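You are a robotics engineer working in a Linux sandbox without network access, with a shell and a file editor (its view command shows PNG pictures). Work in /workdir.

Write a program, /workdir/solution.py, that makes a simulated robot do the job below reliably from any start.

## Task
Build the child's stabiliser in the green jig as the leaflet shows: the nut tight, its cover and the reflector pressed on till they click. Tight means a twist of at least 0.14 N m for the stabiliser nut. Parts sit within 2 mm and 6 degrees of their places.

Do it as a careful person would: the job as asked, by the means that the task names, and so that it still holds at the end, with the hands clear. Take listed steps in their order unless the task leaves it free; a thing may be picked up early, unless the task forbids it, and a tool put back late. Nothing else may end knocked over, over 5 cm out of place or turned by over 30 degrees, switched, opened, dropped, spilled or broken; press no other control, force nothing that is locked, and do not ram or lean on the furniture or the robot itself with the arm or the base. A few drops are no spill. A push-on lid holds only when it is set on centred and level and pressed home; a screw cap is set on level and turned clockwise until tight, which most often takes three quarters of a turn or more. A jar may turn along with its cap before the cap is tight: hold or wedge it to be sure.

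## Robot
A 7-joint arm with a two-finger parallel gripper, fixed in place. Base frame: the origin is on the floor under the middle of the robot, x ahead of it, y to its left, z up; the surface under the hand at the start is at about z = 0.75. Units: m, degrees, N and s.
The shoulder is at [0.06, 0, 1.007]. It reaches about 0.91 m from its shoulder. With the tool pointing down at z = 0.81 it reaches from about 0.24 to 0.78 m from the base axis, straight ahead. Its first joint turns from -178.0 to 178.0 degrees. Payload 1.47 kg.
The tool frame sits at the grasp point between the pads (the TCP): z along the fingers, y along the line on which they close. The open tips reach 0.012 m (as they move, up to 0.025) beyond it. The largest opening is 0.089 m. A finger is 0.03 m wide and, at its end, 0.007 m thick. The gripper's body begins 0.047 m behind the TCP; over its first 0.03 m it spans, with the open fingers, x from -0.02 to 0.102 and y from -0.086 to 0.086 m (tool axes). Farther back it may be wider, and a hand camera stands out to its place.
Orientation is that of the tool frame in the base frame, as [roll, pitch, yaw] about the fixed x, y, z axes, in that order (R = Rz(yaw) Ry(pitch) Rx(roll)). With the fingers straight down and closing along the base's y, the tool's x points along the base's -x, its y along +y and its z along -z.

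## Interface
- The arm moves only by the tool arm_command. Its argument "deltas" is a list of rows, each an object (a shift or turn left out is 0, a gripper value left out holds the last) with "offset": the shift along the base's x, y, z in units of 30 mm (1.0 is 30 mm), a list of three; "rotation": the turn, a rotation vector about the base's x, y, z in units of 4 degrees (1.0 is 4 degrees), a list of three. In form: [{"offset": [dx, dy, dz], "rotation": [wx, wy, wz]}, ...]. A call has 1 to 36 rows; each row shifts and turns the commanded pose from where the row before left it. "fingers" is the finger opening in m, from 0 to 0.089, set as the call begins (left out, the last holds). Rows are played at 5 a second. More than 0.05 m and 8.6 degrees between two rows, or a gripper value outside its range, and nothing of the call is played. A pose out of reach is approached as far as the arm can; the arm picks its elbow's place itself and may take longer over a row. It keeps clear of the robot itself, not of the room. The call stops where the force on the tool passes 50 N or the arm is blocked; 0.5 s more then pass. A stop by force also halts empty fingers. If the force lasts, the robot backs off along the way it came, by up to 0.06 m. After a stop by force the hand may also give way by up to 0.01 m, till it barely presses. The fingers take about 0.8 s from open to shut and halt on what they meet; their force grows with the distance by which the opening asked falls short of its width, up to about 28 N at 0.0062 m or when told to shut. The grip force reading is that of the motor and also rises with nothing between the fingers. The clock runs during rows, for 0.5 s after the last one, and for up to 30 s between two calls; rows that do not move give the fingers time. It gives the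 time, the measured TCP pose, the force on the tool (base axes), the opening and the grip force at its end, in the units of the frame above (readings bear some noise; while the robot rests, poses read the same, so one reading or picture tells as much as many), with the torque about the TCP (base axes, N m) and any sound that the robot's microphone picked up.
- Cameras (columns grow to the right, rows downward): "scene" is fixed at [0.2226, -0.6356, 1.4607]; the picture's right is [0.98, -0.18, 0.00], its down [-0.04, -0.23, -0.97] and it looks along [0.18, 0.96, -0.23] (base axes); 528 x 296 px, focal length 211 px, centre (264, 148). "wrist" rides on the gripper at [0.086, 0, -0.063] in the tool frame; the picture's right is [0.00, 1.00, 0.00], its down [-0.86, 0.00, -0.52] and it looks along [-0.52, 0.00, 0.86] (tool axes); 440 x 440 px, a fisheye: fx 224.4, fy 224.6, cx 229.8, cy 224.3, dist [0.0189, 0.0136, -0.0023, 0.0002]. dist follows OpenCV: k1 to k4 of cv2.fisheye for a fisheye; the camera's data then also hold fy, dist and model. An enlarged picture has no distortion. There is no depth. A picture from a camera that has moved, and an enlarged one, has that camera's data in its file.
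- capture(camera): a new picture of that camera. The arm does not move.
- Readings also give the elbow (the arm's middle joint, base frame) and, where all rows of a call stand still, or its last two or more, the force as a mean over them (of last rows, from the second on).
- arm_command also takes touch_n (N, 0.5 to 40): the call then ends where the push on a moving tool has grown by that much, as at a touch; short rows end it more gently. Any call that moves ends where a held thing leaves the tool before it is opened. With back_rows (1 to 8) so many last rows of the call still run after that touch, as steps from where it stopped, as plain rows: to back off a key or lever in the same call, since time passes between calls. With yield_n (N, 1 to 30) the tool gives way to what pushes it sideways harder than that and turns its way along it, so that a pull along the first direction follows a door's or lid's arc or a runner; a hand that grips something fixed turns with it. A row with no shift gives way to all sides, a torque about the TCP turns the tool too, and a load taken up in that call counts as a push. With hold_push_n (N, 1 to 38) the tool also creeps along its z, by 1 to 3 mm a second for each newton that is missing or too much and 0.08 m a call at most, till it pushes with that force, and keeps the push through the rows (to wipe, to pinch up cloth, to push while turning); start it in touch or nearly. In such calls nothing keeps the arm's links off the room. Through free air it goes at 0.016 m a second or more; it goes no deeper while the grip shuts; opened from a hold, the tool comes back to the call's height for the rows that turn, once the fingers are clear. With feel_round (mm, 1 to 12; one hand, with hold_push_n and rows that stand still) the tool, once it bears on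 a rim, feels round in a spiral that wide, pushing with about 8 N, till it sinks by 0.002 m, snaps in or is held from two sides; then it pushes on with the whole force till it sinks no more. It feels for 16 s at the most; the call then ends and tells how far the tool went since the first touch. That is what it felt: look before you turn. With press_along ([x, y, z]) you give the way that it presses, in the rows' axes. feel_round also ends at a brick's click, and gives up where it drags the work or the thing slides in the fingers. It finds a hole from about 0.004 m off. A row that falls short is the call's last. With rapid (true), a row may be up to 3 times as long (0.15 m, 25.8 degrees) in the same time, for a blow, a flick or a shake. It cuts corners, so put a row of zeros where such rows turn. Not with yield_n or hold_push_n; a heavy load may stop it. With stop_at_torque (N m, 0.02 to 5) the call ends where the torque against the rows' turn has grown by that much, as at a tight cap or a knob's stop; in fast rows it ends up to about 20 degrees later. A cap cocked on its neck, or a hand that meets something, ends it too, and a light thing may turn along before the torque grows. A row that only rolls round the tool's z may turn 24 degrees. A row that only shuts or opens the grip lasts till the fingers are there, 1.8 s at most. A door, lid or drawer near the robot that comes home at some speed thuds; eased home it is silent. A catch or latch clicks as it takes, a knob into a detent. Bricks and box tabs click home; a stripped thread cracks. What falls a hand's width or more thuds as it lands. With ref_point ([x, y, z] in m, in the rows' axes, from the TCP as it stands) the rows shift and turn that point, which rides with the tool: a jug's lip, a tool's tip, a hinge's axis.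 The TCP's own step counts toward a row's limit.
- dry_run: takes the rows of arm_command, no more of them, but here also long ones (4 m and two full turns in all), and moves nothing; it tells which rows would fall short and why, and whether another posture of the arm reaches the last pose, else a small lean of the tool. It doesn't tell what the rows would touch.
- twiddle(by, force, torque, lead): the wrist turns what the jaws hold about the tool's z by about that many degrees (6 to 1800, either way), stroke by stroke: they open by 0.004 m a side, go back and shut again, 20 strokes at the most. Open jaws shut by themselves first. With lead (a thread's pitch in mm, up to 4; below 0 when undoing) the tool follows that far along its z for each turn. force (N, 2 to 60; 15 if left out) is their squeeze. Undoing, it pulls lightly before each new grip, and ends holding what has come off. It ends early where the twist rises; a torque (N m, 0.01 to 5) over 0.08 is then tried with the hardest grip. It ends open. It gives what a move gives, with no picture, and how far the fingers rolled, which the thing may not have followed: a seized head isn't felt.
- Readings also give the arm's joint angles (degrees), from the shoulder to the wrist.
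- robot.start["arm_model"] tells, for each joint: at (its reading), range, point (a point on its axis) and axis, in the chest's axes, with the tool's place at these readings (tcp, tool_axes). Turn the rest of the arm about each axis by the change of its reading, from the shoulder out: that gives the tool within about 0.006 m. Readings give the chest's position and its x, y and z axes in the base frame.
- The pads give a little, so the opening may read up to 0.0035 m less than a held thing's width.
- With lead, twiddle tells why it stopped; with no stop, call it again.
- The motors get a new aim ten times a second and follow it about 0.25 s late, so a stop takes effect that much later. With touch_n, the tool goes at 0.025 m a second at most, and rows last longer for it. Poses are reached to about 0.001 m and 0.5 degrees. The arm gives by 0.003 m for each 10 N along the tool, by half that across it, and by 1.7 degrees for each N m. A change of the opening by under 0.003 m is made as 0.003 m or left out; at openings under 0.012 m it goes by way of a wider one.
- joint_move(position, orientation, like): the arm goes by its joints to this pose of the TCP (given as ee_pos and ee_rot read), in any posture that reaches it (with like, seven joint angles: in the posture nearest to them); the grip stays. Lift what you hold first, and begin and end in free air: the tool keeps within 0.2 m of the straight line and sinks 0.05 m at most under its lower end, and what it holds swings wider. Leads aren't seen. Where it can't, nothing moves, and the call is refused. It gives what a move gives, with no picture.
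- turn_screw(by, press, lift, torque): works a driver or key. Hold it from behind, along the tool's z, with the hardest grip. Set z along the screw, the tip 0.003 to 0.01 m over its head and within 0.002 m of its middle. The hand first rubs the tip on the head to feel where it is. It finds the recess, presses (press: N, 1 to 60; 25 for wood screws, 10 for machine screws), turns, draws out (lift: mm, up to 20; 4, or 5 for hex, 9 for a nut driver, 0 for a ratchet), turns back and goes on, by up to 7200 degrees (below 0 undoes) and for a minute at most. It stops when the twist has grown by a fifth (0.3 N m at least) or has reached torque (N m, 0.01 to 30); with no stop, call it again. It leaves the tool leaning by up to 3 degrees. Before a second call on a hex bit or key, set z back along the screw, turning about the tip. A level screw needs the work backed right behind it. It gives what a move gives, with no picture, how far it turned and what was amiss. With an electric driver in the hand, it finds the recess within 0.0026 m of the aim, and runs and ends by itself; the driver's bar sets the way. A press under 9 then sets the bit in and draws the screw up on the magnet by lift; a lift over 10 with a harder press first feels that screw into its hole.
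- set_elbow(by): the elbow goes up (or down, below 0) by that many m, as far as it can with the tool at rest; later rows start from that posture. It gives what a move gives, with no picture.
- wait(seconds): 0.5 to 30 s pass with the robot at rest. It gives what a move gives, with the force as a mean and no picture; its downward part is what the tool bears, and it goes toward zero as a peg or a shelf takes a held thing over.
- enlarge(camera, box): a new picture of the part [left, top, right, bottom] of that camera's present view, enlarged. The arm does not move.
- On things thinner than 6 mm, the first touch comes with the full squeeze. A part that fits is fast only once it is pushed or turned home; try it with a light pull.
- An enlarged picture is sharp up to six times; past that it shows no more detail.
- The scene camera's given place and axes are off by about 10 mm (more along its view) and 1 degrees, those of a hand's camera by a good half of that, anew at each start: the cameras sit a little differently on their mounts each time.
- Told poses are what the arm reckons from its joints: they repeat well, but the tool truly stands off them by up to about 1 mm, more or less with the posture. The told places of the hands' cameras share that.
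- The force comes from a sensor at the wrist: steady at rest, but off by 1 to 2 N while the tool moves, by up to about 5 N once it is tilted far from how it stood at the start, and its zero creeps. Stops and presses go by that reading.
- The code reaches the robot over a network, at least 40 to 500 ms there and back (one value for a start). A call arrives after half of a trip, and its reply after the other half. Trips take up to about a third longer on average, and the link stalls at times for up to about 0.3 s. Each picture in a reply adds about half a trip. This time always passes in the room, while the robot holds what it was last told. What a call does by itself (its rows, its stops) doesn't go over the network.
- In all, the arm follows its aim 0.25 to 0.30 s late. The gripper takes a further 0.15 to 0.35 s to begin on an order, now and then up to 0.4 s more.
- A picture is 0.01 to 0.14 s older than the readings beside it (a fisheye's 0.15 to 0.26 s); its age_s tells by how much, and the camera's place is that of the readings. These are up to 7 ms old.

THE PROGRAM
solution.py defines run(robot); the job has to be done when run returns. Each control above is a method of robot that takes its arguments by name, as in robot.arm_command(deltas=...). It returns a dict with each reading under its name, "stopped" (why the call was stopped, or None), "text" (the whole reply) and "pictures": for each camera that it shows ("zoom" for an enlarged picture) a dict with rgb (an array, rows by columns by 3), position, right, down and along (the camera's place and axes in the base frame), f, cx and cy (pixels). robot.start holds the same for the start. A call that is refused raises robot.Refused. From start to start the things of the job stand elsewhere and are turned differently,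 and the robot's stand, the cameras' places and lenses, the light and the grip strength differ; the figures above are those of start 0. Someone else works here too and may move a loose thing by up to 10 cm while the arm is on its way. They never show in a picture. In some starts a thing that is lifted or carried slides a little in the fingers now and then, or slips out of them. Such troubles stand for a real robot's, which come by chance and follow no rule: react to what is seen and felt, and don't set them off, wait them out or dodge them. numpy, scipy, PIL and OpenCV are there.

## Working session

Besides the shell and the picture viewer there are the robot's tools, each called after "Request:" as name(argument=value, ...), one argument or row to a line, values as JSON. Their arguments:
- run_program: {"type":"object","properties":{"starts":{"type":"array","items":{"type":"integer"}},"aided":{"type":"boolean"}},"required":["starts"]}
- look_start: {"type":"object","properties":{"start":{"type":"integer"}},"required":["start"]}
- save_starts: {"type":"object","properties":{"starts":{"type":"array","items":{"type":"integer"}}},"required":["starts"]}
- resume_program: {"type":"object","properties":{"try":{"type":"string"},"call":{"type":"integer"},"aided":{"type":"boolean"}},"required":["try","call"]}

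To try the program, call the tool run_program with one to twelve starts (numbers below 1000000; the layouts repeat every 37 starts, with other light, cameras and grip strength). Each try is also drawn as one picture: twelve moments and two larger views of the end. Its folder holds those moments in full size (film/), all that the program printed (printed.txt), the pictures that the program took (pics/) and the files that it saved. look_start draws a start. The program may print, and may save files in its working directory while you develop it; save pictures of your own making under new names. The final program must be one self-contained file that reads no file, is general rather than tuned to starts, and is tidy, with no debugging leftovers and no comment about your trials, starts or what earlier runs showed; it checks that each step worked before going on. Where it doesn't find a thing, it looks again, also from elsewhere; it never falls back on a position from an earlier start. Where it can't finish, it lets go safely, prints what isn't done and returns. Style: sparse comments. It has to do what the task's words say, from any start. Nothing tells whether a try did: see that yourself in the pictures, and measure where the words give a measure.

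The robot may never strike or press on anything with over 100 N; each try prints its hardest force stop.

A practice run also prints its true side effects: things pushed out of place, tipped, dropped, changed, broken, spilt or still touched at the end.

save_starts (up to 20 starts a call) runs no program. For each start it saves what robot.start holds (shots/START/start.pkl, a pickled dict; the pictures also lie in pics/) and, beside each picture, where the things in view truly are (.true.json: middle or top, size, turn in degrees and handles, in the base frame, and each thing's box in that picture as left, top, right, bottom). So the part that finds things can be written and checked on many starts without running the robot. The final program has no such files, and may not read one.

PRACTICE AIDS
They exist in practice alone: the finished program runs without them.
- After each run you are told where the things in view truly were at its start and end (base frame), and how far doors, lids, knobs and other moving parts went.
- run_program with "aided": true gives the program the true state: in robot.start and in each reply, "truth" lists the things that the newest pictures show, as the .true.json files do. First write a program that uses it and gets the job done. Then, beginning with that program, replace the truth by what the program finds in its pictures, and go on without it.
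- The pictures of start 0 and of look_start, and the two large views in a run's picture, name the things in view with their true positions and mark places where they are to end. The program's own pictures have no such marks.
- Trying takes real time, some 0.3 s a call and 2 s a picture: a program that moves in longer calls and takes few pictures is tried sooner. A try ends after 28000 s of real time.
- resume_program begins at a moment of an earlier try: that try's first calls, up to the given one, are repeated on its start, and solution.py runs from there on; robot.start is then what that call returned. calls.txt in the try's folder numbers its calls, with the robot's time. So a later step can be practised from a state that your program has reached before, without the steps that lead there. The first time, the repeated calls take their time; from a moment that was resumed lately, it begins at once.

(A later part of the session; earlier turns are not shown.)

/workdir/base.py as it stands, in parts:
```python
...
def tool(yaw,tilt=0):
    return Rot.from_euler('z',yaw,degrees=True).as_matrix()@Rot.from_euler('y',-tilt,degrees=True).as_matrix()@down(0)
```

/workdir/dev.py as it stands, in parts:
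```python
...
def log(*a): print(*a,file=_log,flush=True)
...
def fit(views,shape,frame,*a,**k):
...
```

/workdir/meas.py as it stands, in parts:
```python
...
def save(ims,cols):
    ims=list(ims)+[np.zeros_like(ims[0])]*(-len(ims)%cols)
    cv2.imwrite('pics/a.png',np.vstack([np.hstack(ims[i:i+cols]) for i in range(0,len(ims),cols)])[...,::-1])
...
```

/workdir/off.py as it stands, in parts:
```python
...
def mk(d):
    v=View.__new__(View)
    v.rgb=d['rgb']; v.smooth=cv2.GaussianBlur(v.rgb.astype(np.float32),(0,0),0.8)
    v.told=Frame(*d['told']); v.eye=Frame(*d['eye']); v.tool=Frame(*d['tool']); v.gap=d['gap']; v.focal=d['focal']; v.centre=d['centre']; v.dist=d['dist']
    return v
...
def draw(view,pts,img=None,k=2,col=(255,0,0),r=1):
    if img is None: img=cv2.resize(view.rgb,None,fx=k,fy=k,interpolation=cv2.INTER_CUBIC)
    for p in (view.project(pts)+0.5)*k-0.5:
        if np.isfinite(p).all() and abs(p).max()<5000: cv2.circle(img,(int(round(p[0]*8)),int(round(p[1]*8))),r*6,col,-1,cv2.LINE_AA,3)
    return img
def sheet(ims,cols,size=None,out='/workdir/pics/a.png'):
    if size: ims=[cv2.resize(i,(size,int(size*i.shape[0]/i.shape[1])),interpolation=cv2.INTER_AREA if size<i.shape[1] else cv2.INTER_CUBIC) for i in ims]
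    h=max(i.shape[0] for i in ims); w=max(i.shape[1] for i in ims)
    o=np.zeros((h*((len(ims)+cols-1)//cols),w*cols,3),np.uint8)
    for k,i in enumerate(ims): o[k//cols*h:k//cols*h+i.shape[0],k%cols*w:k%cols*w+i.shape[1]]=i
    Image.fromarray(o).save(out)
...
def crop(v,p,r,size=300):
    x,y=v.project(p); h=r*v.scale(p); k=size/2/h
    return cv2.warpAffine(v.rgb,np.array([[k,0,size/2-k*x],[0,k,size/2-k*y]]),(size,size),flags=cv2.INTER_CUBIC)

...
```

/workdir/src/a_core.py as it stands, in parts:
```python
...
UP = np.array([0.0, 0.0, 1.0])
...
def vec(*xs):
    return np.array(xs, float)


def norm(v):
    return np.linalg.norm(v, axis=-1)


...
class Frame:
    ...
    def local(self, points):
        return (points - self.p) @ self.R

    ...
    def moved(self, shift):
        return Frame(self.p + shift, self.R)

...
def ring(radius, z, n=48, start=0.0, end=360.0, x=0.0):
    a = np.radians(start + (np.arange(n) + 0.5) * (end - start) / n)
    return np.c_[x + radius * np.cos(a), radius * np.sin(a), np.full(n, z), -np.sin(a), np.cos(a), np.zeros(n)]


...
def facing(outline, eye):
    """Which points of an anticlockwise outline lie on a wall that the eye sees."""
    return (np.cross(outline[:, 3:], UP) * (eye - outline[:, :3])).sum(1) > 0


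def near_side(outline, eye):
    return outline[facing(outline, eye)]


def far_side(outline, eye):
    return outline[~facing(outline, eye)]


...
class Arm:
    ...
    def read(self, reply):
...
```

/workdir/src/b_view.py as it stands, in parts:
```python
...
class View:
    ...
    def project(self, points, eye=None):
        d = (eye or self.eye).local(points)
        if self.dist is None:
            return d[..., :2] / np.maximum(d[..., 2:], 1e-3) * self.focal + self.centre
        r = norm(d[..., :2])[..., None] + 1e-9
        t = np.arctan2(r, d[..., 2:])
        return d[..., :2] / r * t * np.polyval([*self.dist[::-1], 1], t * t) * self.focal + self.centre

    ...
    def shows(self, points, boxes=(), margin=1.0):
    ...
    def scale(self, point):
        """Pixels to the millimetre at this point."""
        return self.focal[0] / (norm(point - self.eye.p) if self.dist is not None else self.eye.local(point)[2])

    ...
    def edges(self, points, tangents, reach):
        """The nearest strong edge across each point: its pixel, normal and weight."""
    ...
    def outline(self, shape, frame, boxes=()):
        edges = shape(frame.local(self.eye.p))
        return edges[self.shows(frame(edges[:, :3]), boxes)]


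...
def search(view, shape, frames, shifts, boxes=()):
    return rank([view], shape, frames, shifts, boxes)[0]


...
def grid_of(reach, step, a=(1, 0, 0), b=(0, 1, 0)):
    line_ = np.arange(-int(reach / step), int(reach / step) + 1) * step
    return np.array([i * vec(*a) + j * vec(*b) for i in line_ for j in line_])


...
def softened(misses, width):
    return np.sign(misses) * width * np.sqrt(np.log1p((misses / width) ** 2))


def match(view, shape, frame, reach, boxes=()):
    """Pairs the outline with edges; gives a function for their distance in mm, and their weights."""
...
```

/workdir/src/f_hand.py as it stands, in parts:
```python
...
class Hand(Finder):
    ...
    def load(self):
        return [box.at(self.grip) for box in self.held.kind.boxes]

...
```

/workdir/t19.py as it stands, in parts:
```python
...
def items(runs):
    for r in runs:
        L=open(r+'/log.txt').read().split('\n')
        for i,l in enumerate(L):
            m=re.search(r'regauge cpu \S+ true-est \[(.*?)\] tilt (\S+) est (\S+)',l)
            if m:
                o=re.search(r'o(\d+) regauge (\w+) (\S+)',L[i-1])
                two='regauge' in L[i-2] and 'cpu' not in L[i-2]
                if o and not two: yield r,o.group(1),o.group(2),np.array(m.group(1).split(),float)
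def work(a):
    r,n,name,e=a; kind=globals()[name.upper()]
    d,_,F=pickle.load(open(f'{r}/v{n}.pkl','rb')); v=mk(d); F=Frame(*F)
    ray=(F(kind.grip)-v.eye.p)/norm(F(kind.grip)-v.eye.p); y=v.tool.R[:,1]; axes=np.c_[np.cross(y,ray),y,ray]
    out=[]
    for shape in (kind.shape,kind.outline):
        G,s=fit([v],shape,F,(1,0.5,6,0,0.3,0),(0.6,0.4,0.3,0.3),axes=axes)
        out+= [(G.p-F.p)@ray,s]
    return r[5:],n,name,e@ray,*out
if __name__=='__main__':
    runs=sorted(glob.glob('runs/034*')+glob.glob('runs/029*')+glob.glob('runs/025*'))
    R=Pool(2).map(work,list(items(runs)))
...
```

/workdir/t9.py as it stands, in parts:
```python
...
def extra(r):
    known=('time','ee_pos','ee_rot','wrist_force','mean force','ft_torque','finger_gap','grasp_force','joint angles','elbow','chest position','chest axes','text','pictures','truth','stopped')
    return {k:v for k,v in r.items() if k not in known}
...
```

View /workdir/pics/a.png

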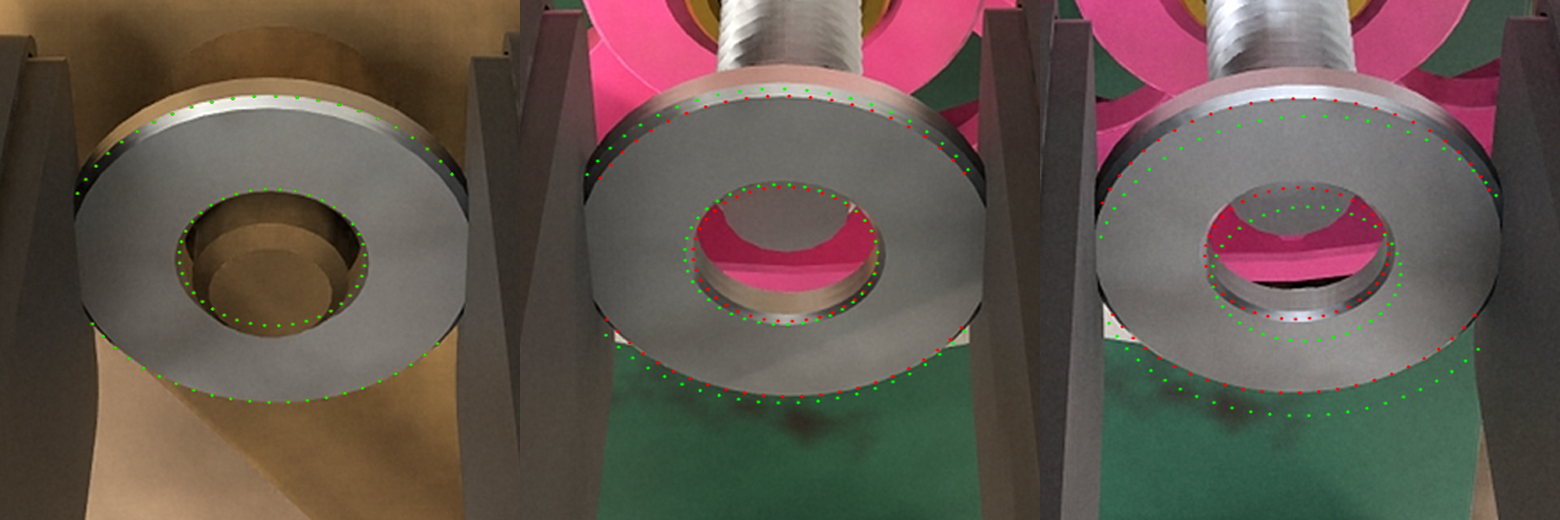

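```bash
cd /workdir && cat > t21.py <<'E'
from t19 import *
runs=sorted(glob.glob('runs/034*')+glob.glob('runs/029*')+glob.glob('runs/025*')+glob.glob('runs/033*'))
def data(name,step=1):
    out=[]
    for r,n,nm,e in list(items(runs)):
        if nm==name:
            d,_,F=pickle.load(open(f'{r}/v{n}.pkl','rb')); out.append((r[5:]+':'+n,mk(d),Frame(*F),e))
    return out[::step]
def wshape(P):
    rt,ro,zo,zb,ri,rb,zi,zj=P
    def shape(eye):
        return np.vstack([ring(rt,2.5,64),near_side(ring(ro,zo,64),eye),near_side(ring(ro,zb,64),eye),ring(ri,2.5,32),far_side(ring(rb,zi,32),eye),far_side(ring(rb,zj,32),eye)])
    return shape
if __name__=='__main__':
    D=data('washer',4); print(len(D))
    P=vec(11.9,12.5,1.9,0.3,6.0,5.4,1.9,0.3)
    Fs=[]
    for nm,v,F,e in D:
        ray=(F.p-v.eye.p)/norm(F.p-v.eye.p); y=v.tool.R[:,1]; axes=np.c_[np.cross(y,ray),y,ray]
        G=F.moved(ray*(e@ray))
        G=search(v,wshape(P),[G],grid_of(1.5,0.1,*axes.T[:2])); Fs.append((G,axes))
    for it in range(4):
        rows=[]
        for k,(nm,v,F,e) in enumerate(D):
            G,axes=Fs[k]
            G,s=fit([v],wshape(P),G,(1,0.5,0.01,0,1,0),(0.3,0.25),axes=axes); Fs[k]=(G,axes)
            eye=G.local(v.eye.p); E=wshape(P)(eye); vis=v.shows(G(E[:,:3]))
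            pix,acr,w=v.edges(G(E[:,:3]),E[:,3:]@G.R.T,0.25)
            rows.append((v,G,eye,pix,acr,w*vis,axes))
        def res(x):
            out=[]
            for k,(v,G,eye,pix,acr,w,axes) in enumerate(rows):
                H=G.moved(axes[:,:2]@x[8+2*k:10+2*k]); Q=x[:8]
                m=[facing(ring(P[1],P[2],64),eye),facing(ring(P[1],P[3],64),eye),~facing(ring(P[5],P[6],32),eye),~facing(ring(P[5],P[7],32),eye)]
                E=np.vstack([ring(Q[0],2.5,64),ring(Q[1],Q[2],64)[m[0]],ring(Q[1],Q[3],64)[m[1]],ring(Q[4],2.5,32),ring(Q[5],Q[6],32)[m[2]],ring(Q[5],Q[7],32)[m[3]]])
                out.append(softened(((v.project(H(E[:,:3]))-pix)*acr).sum(1)/9,0.12)*w)
            return np.concatenate(out)
        x=least_squares(res,np.r_[P,np.zeros(2*len(D))],max_nfev=8).x; P=x[:8]; print(P,np.abs(res(x)).mean())
E
time python3 t21.py
```

```text
51
[11.98 12.48  1.93  0.39  5.74  5.35  2.08  0.33] 0.04081363434350488
[11.99 12.47  1.91  0.37  5.72  5.34  2.09  0.34] 0.04138791696205061
[12.   12.47  1.9   0.35  5.72  5.34  2.09  0.35] 0.04108318254664117Traceback (most recent call last):
  File "/workdir/t21.py", line 38, in <module>
    x=least_squares(res,np.r_[P,np.zeros(2*len(D))],max_nfev=8).x; P=x[:8]; print(P,np.abs(res(x)).mean())
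                                                                                           ~~~^^^
  File "/workdir/t21.py", line 36, in res
    out.append(softened(((v.project(H(E[:,:3]))-pix)*acr).sum(1)/9,0.12)*w)
                          ~~~~~~~~~~~~~~~~~~~~~^~~~
ValueError: operands could not be broadcast together with shapes (190,2) (188,2) 

real	1m40.935s
user	1m46.727s
sys	0m0.833s
```

```bash
cd /workdir && cat > t22.py <<'E'
from t21 import *
def wnew(eye):
    walls=[near_side(ring(12.47,z,64),eye) for z in (1.9,0.35)]+[far_side(ring(5.33,z,32),eye) for z in (2.1,0.35)]
    return np.vstack([ring(12.0,2.5,64),ring(5.72,2.5,32)]+walls)
def work2(a):
    nm,v,F,e=a
    ray=(F.p-v.eye.p)/norm(F.p-v.eye.p); y=v.tool.R[:,1]; axes=np.c_[np.cross(y,ray),y,ray]
    shifts=np.array([axes@(a,b,c) for a in np.arange(-1.6,1.61,0.2) for b in np.arange(-0.8,0.81,0.2) for c in range(-7,8)])
    G=search(v,wnew,[F],shifts)
    H,s=fit([v],wnew,G,(1,0.5,4,0,0.3,0),(0.3,0.3,0.25),axes=axes)
    return nm,e@ray,(G.p-F.p)@ray,(H.p-F.p)@ray,s,*((e-(H.p-F.p))@axes[:,:2])
if __name__=='__main__':
    D=data('washer'); R=Pool(2).map(work2,D); X=np.array([r[1:] for r in R])
    print(len(X),'truth sd',X[:,0].std(),'search',(X[:,1]-X[:,0]).mean(),(X[:,1]-X[:,0]).std(),'fit',(X[:,2]-X[:,0]).mean(),(X[:,2]-X[:,0]).std(),X[:,3].mean(),X[:,3].min(),X[:,4:].mean(0),X[:,4:].std(0))
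    for r in R:
        if abs(r[3]-r[1])>1.5 or abs(r[1])>2 or r[0].startswith('034_start9'): print(r[0],np.round(r[1:],2))
E
time python3 t22.py
```

```text
204 truth sd 0.9130208345148809 search -0.1725791840933087 1.046671344103813 fit -0.14221702799445984 0.80333768808084 0.9118976780012542 0.8023315668106079 [ 0.3 -0.2] [0.62 0.5 ]
025_start1:056 [-0.79 -3.   -2.34  0.86  0.26 -0.4 ]
025_start1:057 [-2.27 -3.   -2.85  0.94 -0.33 -0.13]
025_start1:058 [-2.48 -3.   -2.9   0.9  -0.3  -0.51]
025_start13:014 [-0.93  1.    0.69  0.95 -0.2  -0.59]
025_start13:038 [-1.58  1.    0.44  0.95  0.17 -1.21]
025_start13:039 [-1.25  0.    0.4   0.92  0.14 -0.74]
025_start13:055 [-1.01  1.    0.63  0.91  0.1  -1.32]
029_start1:042 [-0.65 -3.   -2.44  0.84  0.7  -0.1 ]
029_start1:043 [-0.88 -3.   -2.59  0.94  0.51  0.17]
029_start1:044 [-0.64 -2.   -2.3   0.89  0.49  0.35]
029_start3:015 [-1.97 -0.02 -0.36  0.97  0.42  0.64]
033_start37:018 [ 0.49 -1.   -1.44  0.84 -0.15 -0.91]
033_start37:019 [ 0.01 -1.   -1.5   0.96  0.13 -0.37]
033_start43:045 [-1.48  1.    0.12  0.96  0.21 -0.14]
033_start46:013 [-2.41 -3.   -2.88  0.87  0.3  -0.37]
033_start47:018 [ 0.65 -0.99 -0.91  0.84 -0.13  0.19]
033_start52:056 [ 0.47 -3.99 -2.28  0.87  0.97  0.57]
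033_start56:062 [-2.64 -4.   -2.96  0.82 -0.35 -1.07]
034_start0:045 [-4.92 -3.   -3.86  0.97  0.89 -0.44]
034_start7:042 [-1.01  1.    0.58  0.88  0.59  0.3 ]
034_start7:043 [-0.85  1.01  0.75  0.98  1.06  0.42]
034_start9:026 [ 0.09 -0.   -0.27  0.88 -0.8   0.23]
034_start9:027 [ 0.33 -0.01 -0.01  0.98 -1.16  0.34]
034_start9:028 [ 0.08 -0.01  0.15  0.97 -0.92  0.32]
034_start9:050 [-1.93 -4.01 -3.67  0.9  -1.12  0.3 ]
034_start9:051 [-2.76 -4.   -3.44  0.96 -1.03  0.48]
034_start9:052 [-2.96 -3.   -3.5   0.97 -1.26  0.54]
034_start9:066 [ 0.6  -0.    0.09  0.88 -0.99  0.81]
034_start9:067 [ 0.99 -0.    0.29  0.98 -1.81  0.58]
034_start9:068 [ 0.82  0.01  0.5   0.94 -1.78  0.38]
real	0m18.936s
user	0m19.841s
sys	0m5.382s
```

```bash
cd /workdir && cat > t23.py <<'E'
from t21 import *
def work2(a):
    nm,v,F,e,name=a; kind=globals()[name.upper()]
    p=F(kind.grip); ray=(p-v.eye.p)/norm(p-v.eye.p); y=v.tool.R[:,1]; axes=np.c_[np.cross(y,ray),y,ray]
    shifts=np.array([axes@(a,b,c) for a in np.arange(-1.6,1.61,0.2) for b in np.arange(-0.8,0.81,0.2) for c in range(-7,8)])
    G=search(v,kind.shape,[F],shifts)
    H,s=fit([v],kind.shape,G,(1,0.5,4,0,0.3,0),(0.4,0.3,0.25),axes=axes)
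    return nm,e@ray,(G.p-F.p)@ray,(H.p-F.p)@ray,s,*((e-(H.p-F.p))@axes[:,:2])
if __name__=='__main__':
  for name in sys.argv[1:]:
    D=[(*d,name) for d in data(name)]; R=Pool(2).map(work2,D); X=np.array([r[1:] for r in R])
    print(name,len(X),'truth %.2f %.2f search %.2f %.2f fit %.2f %.2f sup %.2f min %.2f'%(X[:,0].mean(),X[:,0].std(),(X[:,1]-X[:,0]).mean(),(X[:,1]-X[:,0]).std(),(X[:,2]-X[:,0]).mean(),(X[:,2]-X[:,0]).std(),X[:,3].mean(),X[:,3].min()),X[:,4:].mean(0),X[:,4:].std(0))
    for r in [r for r in R if abs(r[3]-r[1])>2.2][:8]: print('  ',r[0],np.round(r[1:],2))
E
time python3 t23.py bolt bush wheel leg nut cover reflector
```

```text
bolt 90 truth 0.12 0.68 search 0.05 1.06 fit -0.17 0.89 sup 0.84 min 0.65 [ 0.04 -0.32] [0.61 0.57]
   033_start46:005 [-0.27 -5.   -5.94  0.94 -1.52 -1.43]
bush 88 truth -0.12 1.03 search -0.25 1.52 fit 0.35 1.07 sup 0.98 min 0.82 [ 0.31 -0.28] [0.6  0.54]
   025_start13:021 [-0.91  5.    1.34  1.    0.2  -0.11]
   025_start13:022 [-1.57 -1.    0.74  0.98 -0.24 -0.91]
   025_start2:022 [0.16 0.99 2.69 0.82 0.97 0.53]
   025_start2:023 [-0.41 -0.01  2.14  0.85  0.55 -0.63]
   029_start2:022 [-0.28 -0.01  2.22  0.83  0.65  0.64]
   029_start2:023 [-0.54 -0.01  2.23  0.84  0.19 -0.31]
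   029_start3:022 [-0.54  2.    1.96  0.94  0.28 -0.35]
   033_start39:022 [-2.11  0.    0.56  0.9   0.17 -0.22]
wheel 70 truth -0.53 0.58 search 0.72 0.83 fit 0.69 0.63 sup 0.88 min 0.76 [-0.29 -0.21] [0.63 0.53]
leg 55 truth 0.53 1.01 search 0.02 0.86 fit -0.67 1.17 sup 0.90 min 0.76 [ 0.52 -0.38] [0.67 0.6 ]
   029_start1:053 [ 3.31  2.   -0.32  0.79  2.55 -0.38]
   029_start1:054 [ 3.17  2.   -0.38  0.79  2.43 -0.41]
   033_start54:046 [ 1.91  1.   -1.5   0.81  1.66  0.14]
   034_start9:059 [ 2.92  1.   -0.72  0.85  0.97 -0.01]
   034_start9:060 [ 2.47  1.   -0.67  0.86  0.03  0.43]
nut 53 truth 0.07 0.80 search -0.58 1.03 fit -0.56 0.77 sup 0.96 min 0.79 [-0.05 -0.14] [0.58 0.57]
   029_start1:005 [ 0.21 -3.   -2.09  0.99  0.08 -0.69]
cover 56 truth -0.64 0.74 search 0.52 1.34 fit 0.46 1.10 sup 0.96 min 0.65 [-0.06 -0.13] [0.65 0.5 ]
   025_start13:071 [-1.15 -4.   -3.68  1.   -1.11 -0.21]
   025_start13:072 [-0.58 -4.   -3.54  1.    0.65 -1.07]
   025_start13:073 [-0.85 -5.   -4.64  0.98  0.34 -0.67]
reflector 54 truth -1.28 1.63 search 0.48 2.57 fit 0.25 2.53 sup 0.86 min 0.71 [-0.19 -0.21] [0.67 0.63]
   025_start13:081 [-1.55  3.    1.65  0.98 -0.1  -1.63]
   025_start13:082 [-2.09  1.    1.53  1.   -0.38  0.08]
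   025_start13:083 [-2.01  1.    1.28  1.   -0.5   0.41]
   025_start18:090 [-0.04 -2.02 -3.14  0.79 -1.31 -0.74]
   025_start2:083 [-8.28  1.99  0.8   0.83  0.24 -1.36]
   025_start2:084 [-8.91  1.    0.67  0.8   0.23 -1.87]
   025_start2:093 [ 0.21 -5.   -5.99  0.81 -0.    0.67]
   025_start5:087 [-1.36 -3.   -3.92  0.86 -0.34 -1.11]
real	0m33.678s
user	0m36.711s
sys	0m4.226s
```

```bash
cd /workdir && cat > sl2.py <<'E'
import glob,re,numpy as np,sys
from collections import defaultdict
S=defaultdict(list)
for f in sorted(glob.glob('runs/0[2-9]*/log.txt')):
    L=open(f).read().split('\n'); run=f.split('/')[1]; cur=None; te=''
    for i,l in enumerate(L):
        m=re.match(r'\[\d+s\] (\w+) ?(.*)',l)
        if m: cur=m.group(2) if m.group(1)=='insert' else None
        if 'regauge cpu' in l: te=re.sub(' +',' ',l)[18:70]
        if cur and 'push feel' in l:
            pre=[x for x in L[i-3:i] if 'push 4' in x]
            print(run,cur,re.sub(' +',' ',pre[-1])[8:32] if pre else '','->',re.sub(' +',' ',l)[16:36],te)
        m=re.search(r'push 4 foot \[(.*?)\]',l)
        if cur and m: S[cur].append(float(m.group(1).split()[2]))
for k,v in S.items(): print(k,len(v),np.percentile(v,[0,10,50,90,100]).round(1))
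E
python3 sl2.py | cut -c1-170
```

```text
023_start5 leg foot [-0. 0.4 59.7] F [  -> [-1.1 1.2 56.5] F [- rue-est [-0.3 0. 0.1] tilt 1 est 0 gap 26.0
025_start1 second washer foot [-0.3 0.7 75.5] F [ -> [ 0.8 -0.7 56.8] F [ rue-est [-1.5 0.8 1.9] tilt 2 est 0 gap 24.1
025_start1 reflector foot [41.8 0.2 60.4] F [ -> [43.8 0.2 56.5] F [- rue-est [-1.2 0.6 1.4] tilt 2 est 0 gap 22.7
025_start13 bolt foot [-0.1 -0.5 16.2] F  -> [-0.1 0.7 11.3] F [- rue-est [-0.7 0.4 0.4] tilt 0 est 0 gap 9.9
025_start13 reflector foot [42.2 -0.2 60.8] F  -> [43.6 -4.2 58. ] F [ rue-est [-0.9 0.2 1.9] tilt 9 est 0 gap 23.1
025_start2 reflector foot [42.5 0.3 60.9] F [ -> [42.2 0.8 57.7] F [  rue-est [-0.6 0. -0.4] tilt 3 est 0 gap 23.2
025_start5 reflector foot [41.5 0.2 61.6] F [ -> [42.8 -0.4 57.6] F [ rue-est [-0.9 0.4 0.6] tilt 1 est 1 gap 22.8
029_start10 reflector foot [42.2 0.4 60.6] F [ -> [43.6 -0.2 57.5] F [ rue-est [-0.6 0. 2.2] tilt 1 est 4 gap 22.9
029_start2 reflector foot [41.5 0.4 61.2] F [ -> [42.8 0.8 57.1] F [  rue-est [-0. 0.7 0.2] tilt 1 est 0 gap 22.8
029_start3 reflector foot [41.7 -0.4 61.5] F  -> [43.6 0.1 57.7] F [- rue-est [-0.9 1.7 1.3] tilt 5 est 0 gap 22.9
029_start6 bush foot [ 0.1 0.3 67.5] F [ -> [-0.7 -1.4 67.5] F [ rue-est [1.2 1.6 1. ] tilt 0 est 0 gap 15.1
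029_start6 bush foot [ 0.5 0.6 29.2] F [ -> [ 0.2 2.2 27.5] F [- rue-est [1.3 1. 0.1] tilt 0 est 0 gap 15.1
029_start6 bush foot [ 1. 0.8 35.2] F [  -> [ 0.4 1.9 26. ] F [  rue-est [ 1.4 1.1 -0.1] tilt 0 est 0 gap 14.7
032_start9 first washer foot [ 0.6 0.4 75.9] F [ -> [ 1. -0.6 20.6] F [- rue-est [ 0.1 -0.1 1.7] tilt 0 est 1 gap 24.8
033_start46 bolt foot [ 0.3 0.7 16.6] F [ -> [ 0.5 3.1 11.5] F [1 rue-est [-0.4 -0.6 0.2] tilt 0 est 0 gap 10.1
033_start47 bolt foot [-0. -0.1 16.4] F [ -> [ 0.2 -0.3 10.8] F [ rue-est [ 0.2 -0.5 -0.8] tilt 1 est 0 gap 10.1
034_start0 second washer foot [-0.2 0.4 74.7] F [ -> [ 2.8 1.8 74.1] F [- rue-est [-3.2 2.7 2.8] tilt 1 est 0 gap 23.6
034_start6 nut foot [ 0.3 0.8 78. ] F [ -> [-0.2 1.3 71.1] F [1 rue-est [-0.5 0.2 -1.8] tilt 1 est 0 gap 16.8
034_start6 reflector foot [41.8 0.5 61.4] F [ -> [43.2 -0.2 56.5] F [ rue-est [ 0.2 1.1 -0.1] tilt 1 est 0 gap 22.9
034_start7 reflector foot [42. -0. 61.2] F [- -> [43.1 0.1 57.4] F [0 rue-est [-1.6 1. 1.1] tilt 1 est 0 gap 22.7
034_start8 reflector foot [42.1 -0.1 60.3] F  -> [42.6 -1.8 57.5] F [ rue-est [ 1. -0.7 1.2] tilt 1 est 0 gap 22.8
034_start9 second washer foot [ 0.3 0.4 74.9] F [ -> [ 2.1 0.7 56.3] F [  rue-est [-0.7 1.2 2.9] tilt 1 est 0 gap 24.8
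034_start9 reflector foot [42.5 0.6 60.5] F [ -> [42.9 0.4 57.8] F [0 rue-est [1.1 0.1 1.5] tilt 1 est 0 gap 22.8
bolt 40 [10.9 11.7 12.4 13.5 16.6]
bush 35 [20.4 21.2 21.7 28.6 67.5]
wheel 25 [20.2 20.4 20.9 21.2 21.5]
leg 19 [56.7 58.  58.4 59.8 61.8]
third washer 1 [79.8 79.8 79.8 79.8 79.8]
nut 16 [71.7 72.6 73.  73.9 78. ]
cover 16 [65.1 65.4 65.8 66.2 66.6]
reflector 25 [56.4 57.2 58.1 61.3 61.6]
second washer 5 [58.9 60.9 74.7 75.3 75.5]
first washer 4 [19.9 20.1 20.9 59.5 75.9]
```

```bash
cd /workdir && cat > t24.py <<'E'
from t21 import *
name=sys.argv[1]; kind=globals()[name.upper()]; D=data(name); ims=[]
pick=sys.argv[2:]
for nm,v,F,e in [d for d in D if d[0] in pick] if pick else D[::len(D)//8][:8]:
    img=draw(v,F(v.outline(kind.shape,F)[::2,:3]),k=1.5); h=img.shape[0]; img=img[h//9:h-h//9,h//9:h-h//9].copy()
    cv2.putText(img,nm,(3,24),0,0.8,(0,255,255),2); ims.append(img)
sheet(ims,4,380)
E
python3 t24.py reflector 025_start13:082 025_start2:083 025_start2:093 025_start5:087 025_start18:090 029_start3:083 029_start10:079 029_start2:096
```

```text
(no output)
```

View /workdir/pics/a.png

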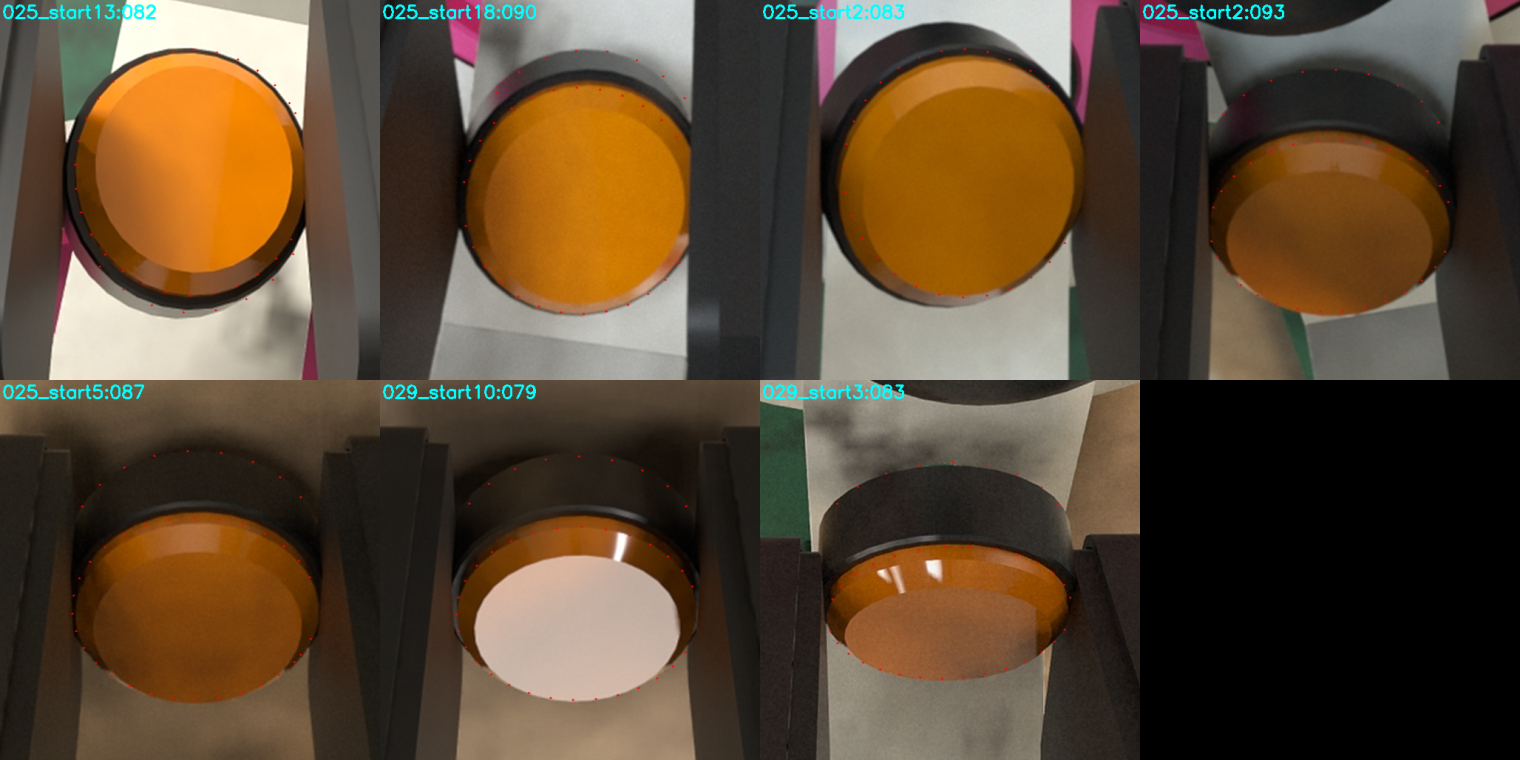

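```bash
cd /workdir && cat > t25.py <<'E'
from t21 import *
def seen_side(outline,eye,slope):
    s=np.radians(slope); n=np.cos(s)*np.cross(outline[:,3:],UP)+np.sin(s)*UP
    return (n*(eye-outline[:,:3])).sum(1)>0
def N(r): return int(min(5*r,64))
def mkshape(T,extra=None):
    def shape(eye):
        R=[ring(r,z,N(r)) for r,z,s in T]
        return np.vstack([x[seen_side(x,eye,t[2])] for x,t in zip(R,T)]+([extra(eye)] if extra else []))
    return shape
def calib(name,T,D,its=3):
    kind=globals()[name.upper()]; T=np.array(T,float); S=[]
    for nm,v,F,e in D:
        true=F.moved(e); p=true(kind.grip); ray=(p-v.eye.p)/norm(p-v.eye.p); y=v.tool.R[:,1]; axes=np.c_[np.cross(y,ray),y,ray]
        S.append([v,true,axes,search(v,mkshape(T),[true],grid_of(2,0.1,*axes.T[:2]))])
    for it in range(its):
        A=[];b=[];W=[]; n=len(T); stat=[]
        for k,s in enumerate(S):
            v,true,axes,G=s
            G,sup=fit([v],mkshape(T),G,(1,1,0.01,0,2,0),(0.4,0.3),axes=axes); s[3]=G; eye=G.local(v.eye.p); sc=v.scale(G.p); st=[]
            for j,(r,z,sl) in enumerate(T):
                E=ring(r,z,N(r)); E=E[seen_side(E,eye,sl)]; E=E[v.shows(G(E[:,:3]))] if len(E) else E
                if len(E)<4: st.append(np.nan); continue
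                P=G(E[:,:3]); pix,acr,w=v.edges(P,E[:,3:]@G.R.T,0.35)
                f=lambda d:((v.project(P+d)-pix)*acr).sum(1)/sc
                m=f(0); J=np.zeros((len(E),2*n+2*len(S))); st.append((w*(abs(m)<0.2)).mean())
                J[:,2*j]=(f(0.01*np.cross(E[:,3:],UP)@G.R.T)-m)/0.01; J[:,2*j+1]=(f(0.01*G.R[:,2])-m)/0.01
                for c in (0,1): J[:,2*n+2*k+c]=(f(0.01*axes[:,c])-m)/0.01
                A.append(J); b.append(-m); W.append(w/np.sqrt(1+(m/0.15)**2)/0.5)
            J=np.zeros((2,2*n+2*len(S))); J[0,2*n+2*k]=J[1,2*n+2*k+1]=1; A.append(J); b.append((true.p-G.p)@axes[:,:2]); W.append(np.ones(2)/0.7); stat.append(st)
        A=np.vstack(A); b=np.concatenate(b); W=np.concatenate(W)
        x=np.linalg.lstsq(A*W[:,None],b*W,rcond=None)[0]; T[:,:2]+=x[:2*n].reshape(n,2)
        for k,s in enumerate(S): s[3]=s[3].moved(s[2][:,:2]@x[2*n+2*k:2*n+2*k+2])
        print(T.round(2).tolist(),np.nanmean(stat,0),flush=True)
    return T,S
def good(name):
    out=[]
    for d in data(name):
        L=open('runs/'+d[0].split(':')[0]+'/log.txt').read().split('\n'); i=[i for i,l in enumerate(L) if f'o{d[0][-3:]} regauge' in l][0]
        t,est=map(float,re.search(r'tilt (\S+) est (\S+)',L[i+1]).groups())
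        if t<3 and est<3: out.append(d)
    return out
if __name__=='__main__':
    name=sys.argv[1]; D=good(name); print(len(D)); T,S=calib(name,eval(sys.argv[2]),D,5); ims=[]
    for v,true,axes,G in S[::max(1,len(S)//8)][:8]:
        img=draw(v,G(v.outline(mkshape(T),G)[:,:3]),k=1.5); h=img.shape[0]; ims.append(img[h//7:h-h//7,h//7:h-h//7])
    sheet(ims,4,380)
E
time python3 t25.py reflector "[(9.1,15,90),(10.6,12.3,32),(11.5,11.6,0),(11.5,5.2,0)]"
```

```text
38
[[9.01, 14.8, 90.0], [10.65, 11.92, 32.0], [11.54, 11.38, 0.0], [11.49, 4.78, 0.0]] [0.65 0.59 0.75 0.83]
[[8.97, 14.84, 90.0], [10.64, 11.91, 32.0], [11.53, 11.44, 0.0], [11.48, 4.8, 0.0]] [0.87 0.75 0.77 0.85]
[[8.95, 14.88, 90.0], [10.63, 11.95, 32.0], [11.53, 11.5, 0.0], [11.49, 4.85, 0.0]] [0.89 0.75 0.76 0.84]
[[8.94, 14.91, 90.0], [10.63, 11.99, 32.0], [11.52, 11.54, 0.0], [11.5, 4.9, 0.0]] [0.9  0.75 0.76 0.84]
[[8.93, 14.94, 90.0], [10.62, 12.03, 32.0], [11.51, 11.58, 0.0], [11.51, 4.95, 0.0]] [0.9  0.75 0.76 0.84]
real	0m8.061s
user	0m7.767s
sys	0m0.177s
```

View /workdir/pics/a.png

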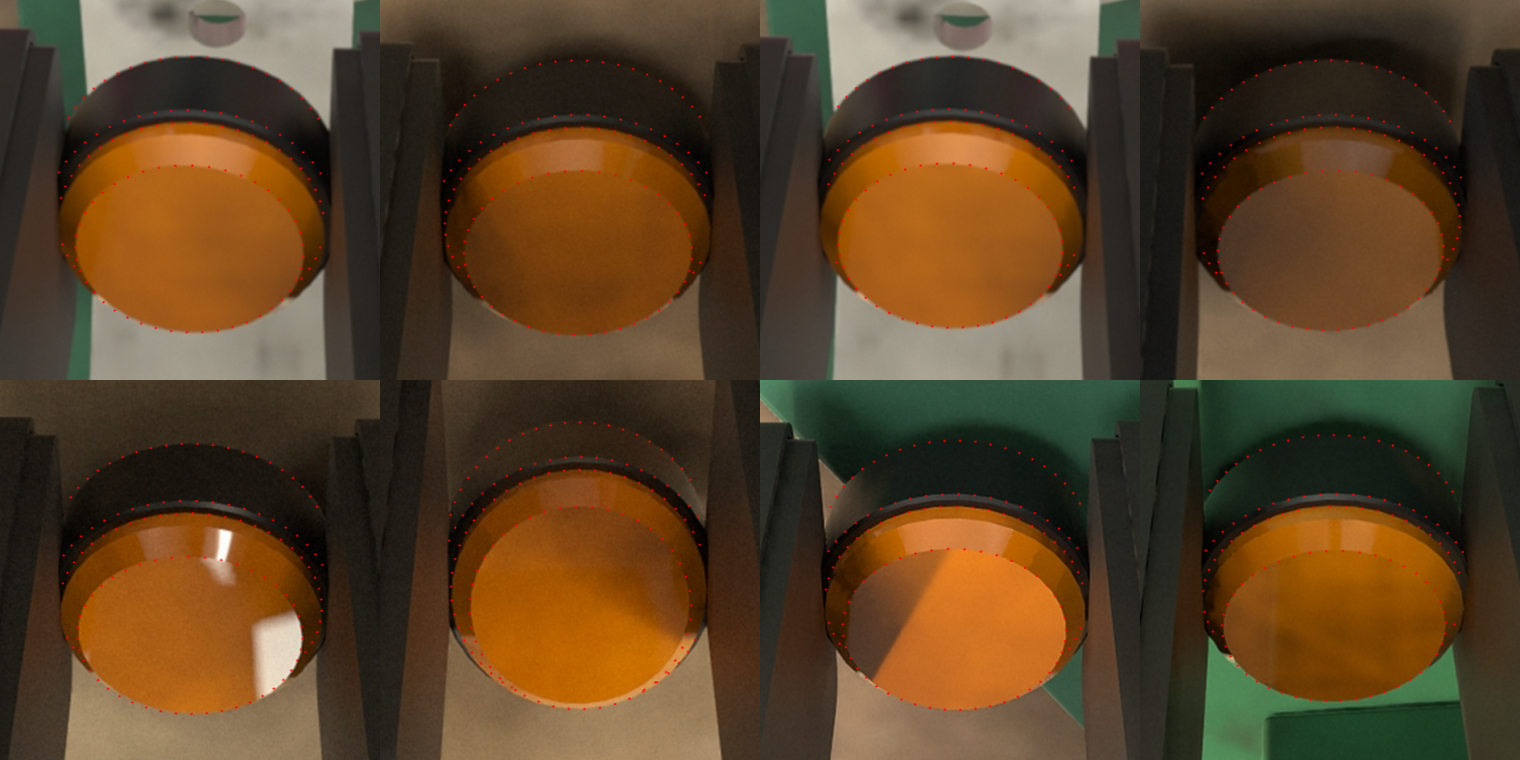

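```bash
cd /workdir && python3 t24.py cover && cp pics/a.png pics/b.png && python3 t24.py bush && cp pics/a.png pics/c.png && python3 t24.py nut && python3 -c "
from PIL import Image
ims=[Image.open(f'/workdir/pics/{n}.png') for n in 'bca']
o=Image.new('RGB',(1520,1140))
for k,i in enumerate(ims): o.paste(i.crop((0,0,1520,380)),(0,380*k))
o.save('/workdir/pics/a.png')"
```

```text
(no output)
```

View /workdir/pics/a.png

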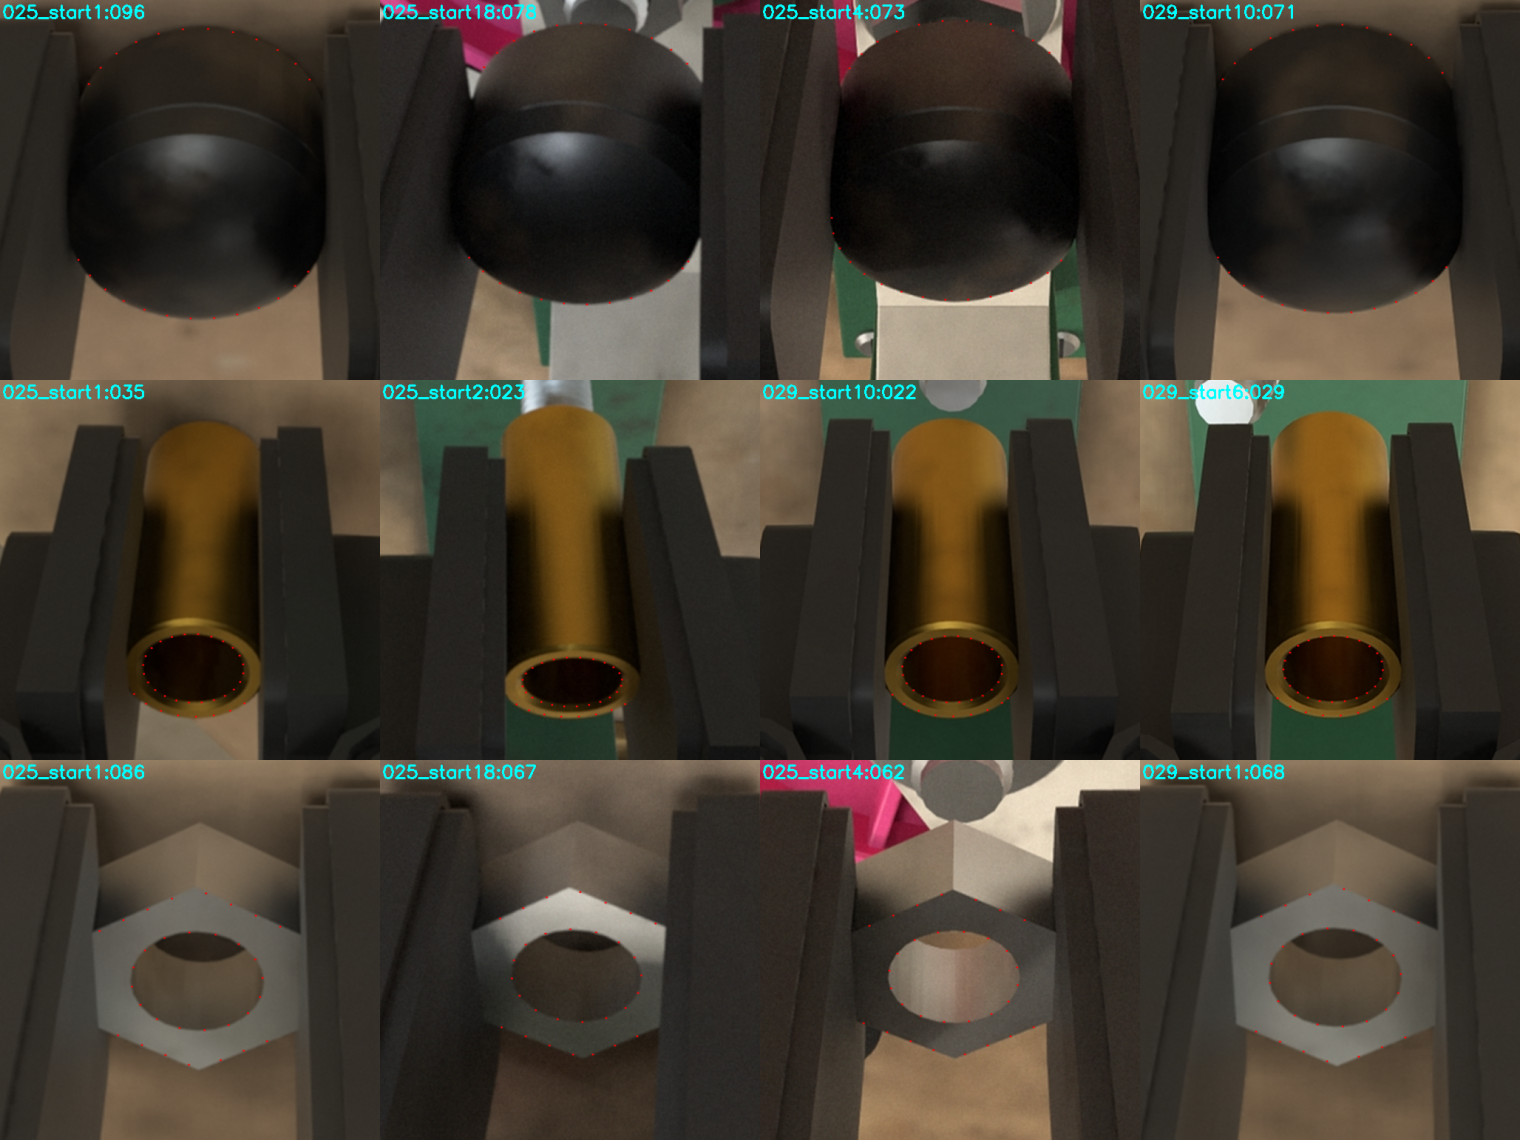

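```bash
cd /workdir && python3 t25.py bush "[(5.3,33.4,135),(7.5,33.5,45),(7.45,0.3,0),(5.9,34,90),(7.0,34,90)]" | tail -2; cp pics/a.png pics/b.png; python3 t25.py cover "[(12.0,15.25,180),(12.8,0.5,0),(12.9,14.3,0),(12.9,10.3,0)]" | tail -2; python3 -c "
from PIL import Image
ims=[Image.open(f'/workdir/pics/{n}.png') for n in 'ba']
o=Image.new('RGB',(1520,760))
for k,i in enumerate(ims): o.paste(i.crop((0,0,1520,380)),(0,380*k))
o.save('/workdir/pics/a.png')"
```

```text
[[5.28, 33.64, 135.0], [7.59, 33.8, 45.0], [7.68, 0.78, 0.0], [5.86, 34.3, 90.0], [7.15, 34.28, 90.0]] [0.95 0.86 0.78 0.9  0.96]
[[5.28, 33.63, 135.0], [7.6, 33.8, 45.0], [7.68, 0.78, 0.0], [5.86, 34.29, 90.0], [7.16, 34.27, 90.0]] [0.95 0.85 0.8  0.9  0.96]
[[11.95, 15.12, 180.0], [12.7, 0.29, 0.0], [12.82, 13.75, 0.0], [12.81, 9.7, 0.0]] [0.96 0.85 0.14 0.1 ]
[[11.95, 15.13, 180.0], [12.7, 0.31, 0.0], [12.8, 13.67, 0.0], [12.78, 9.58, 0.0]] [0.96 0.85 0.17 0.12]
```

View /workdir/pics/a.png

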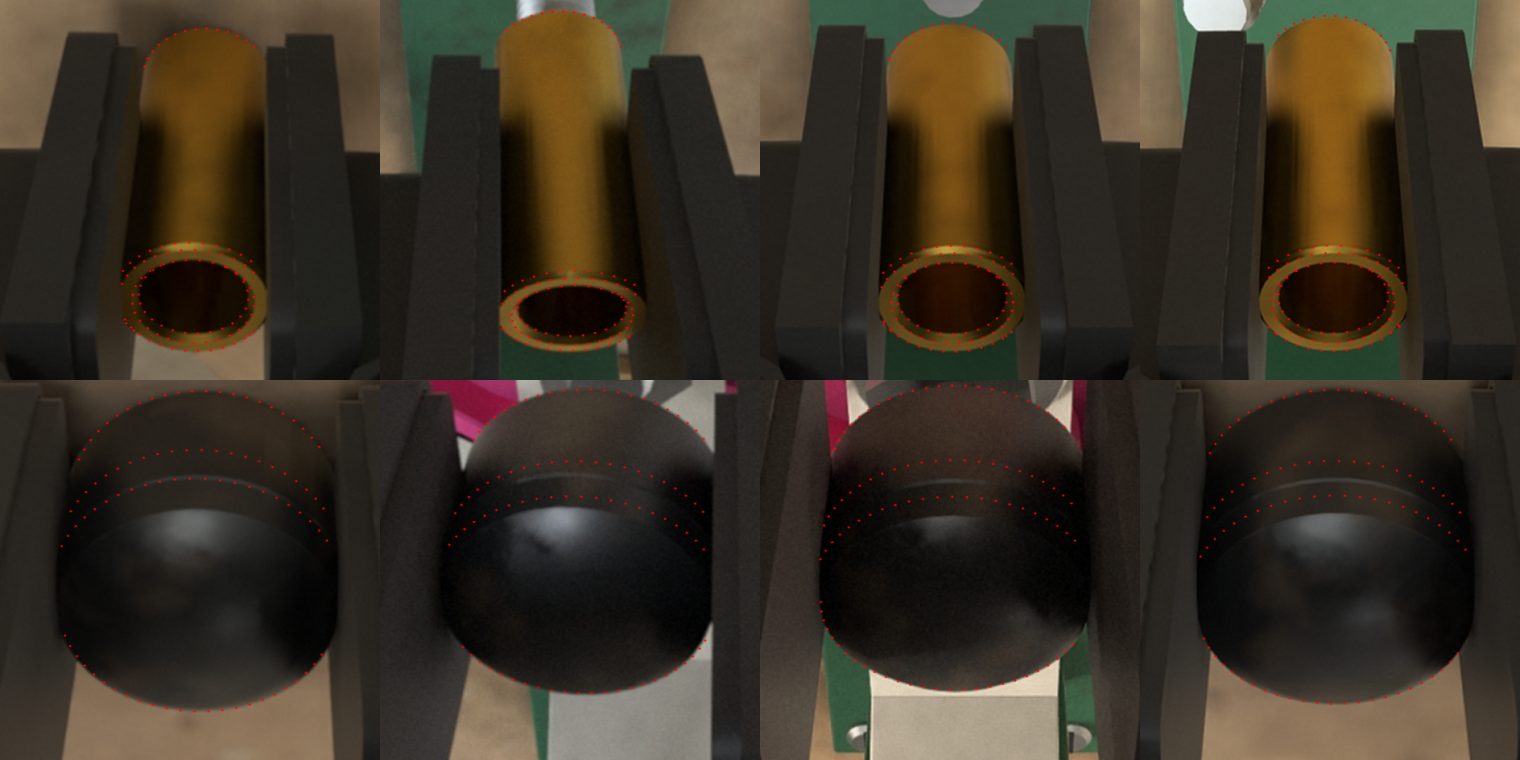

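```bash
cd /workdir && python3 t25.py cover "[(11.95,15.13,180),(12.7,0.3,0),(12.6,15.1,0),(12.9,11.9,0)]" | tail -2
```

```text
[[11.91, 15.14, 180.0], [12.69, 0.21, 0.0], [12.22, 14.85, 0.0], [13.12, 12.02, 0.0]] [0.95 0.78 0.55 0.64]
[[11.91, 15.14, 180.0], [12.69, 0.2, 0.0], [12.13, 14.77, 0.0], [13.15, 12.04, 0.0]] [0.95 0.79 0.6  0.66]
```

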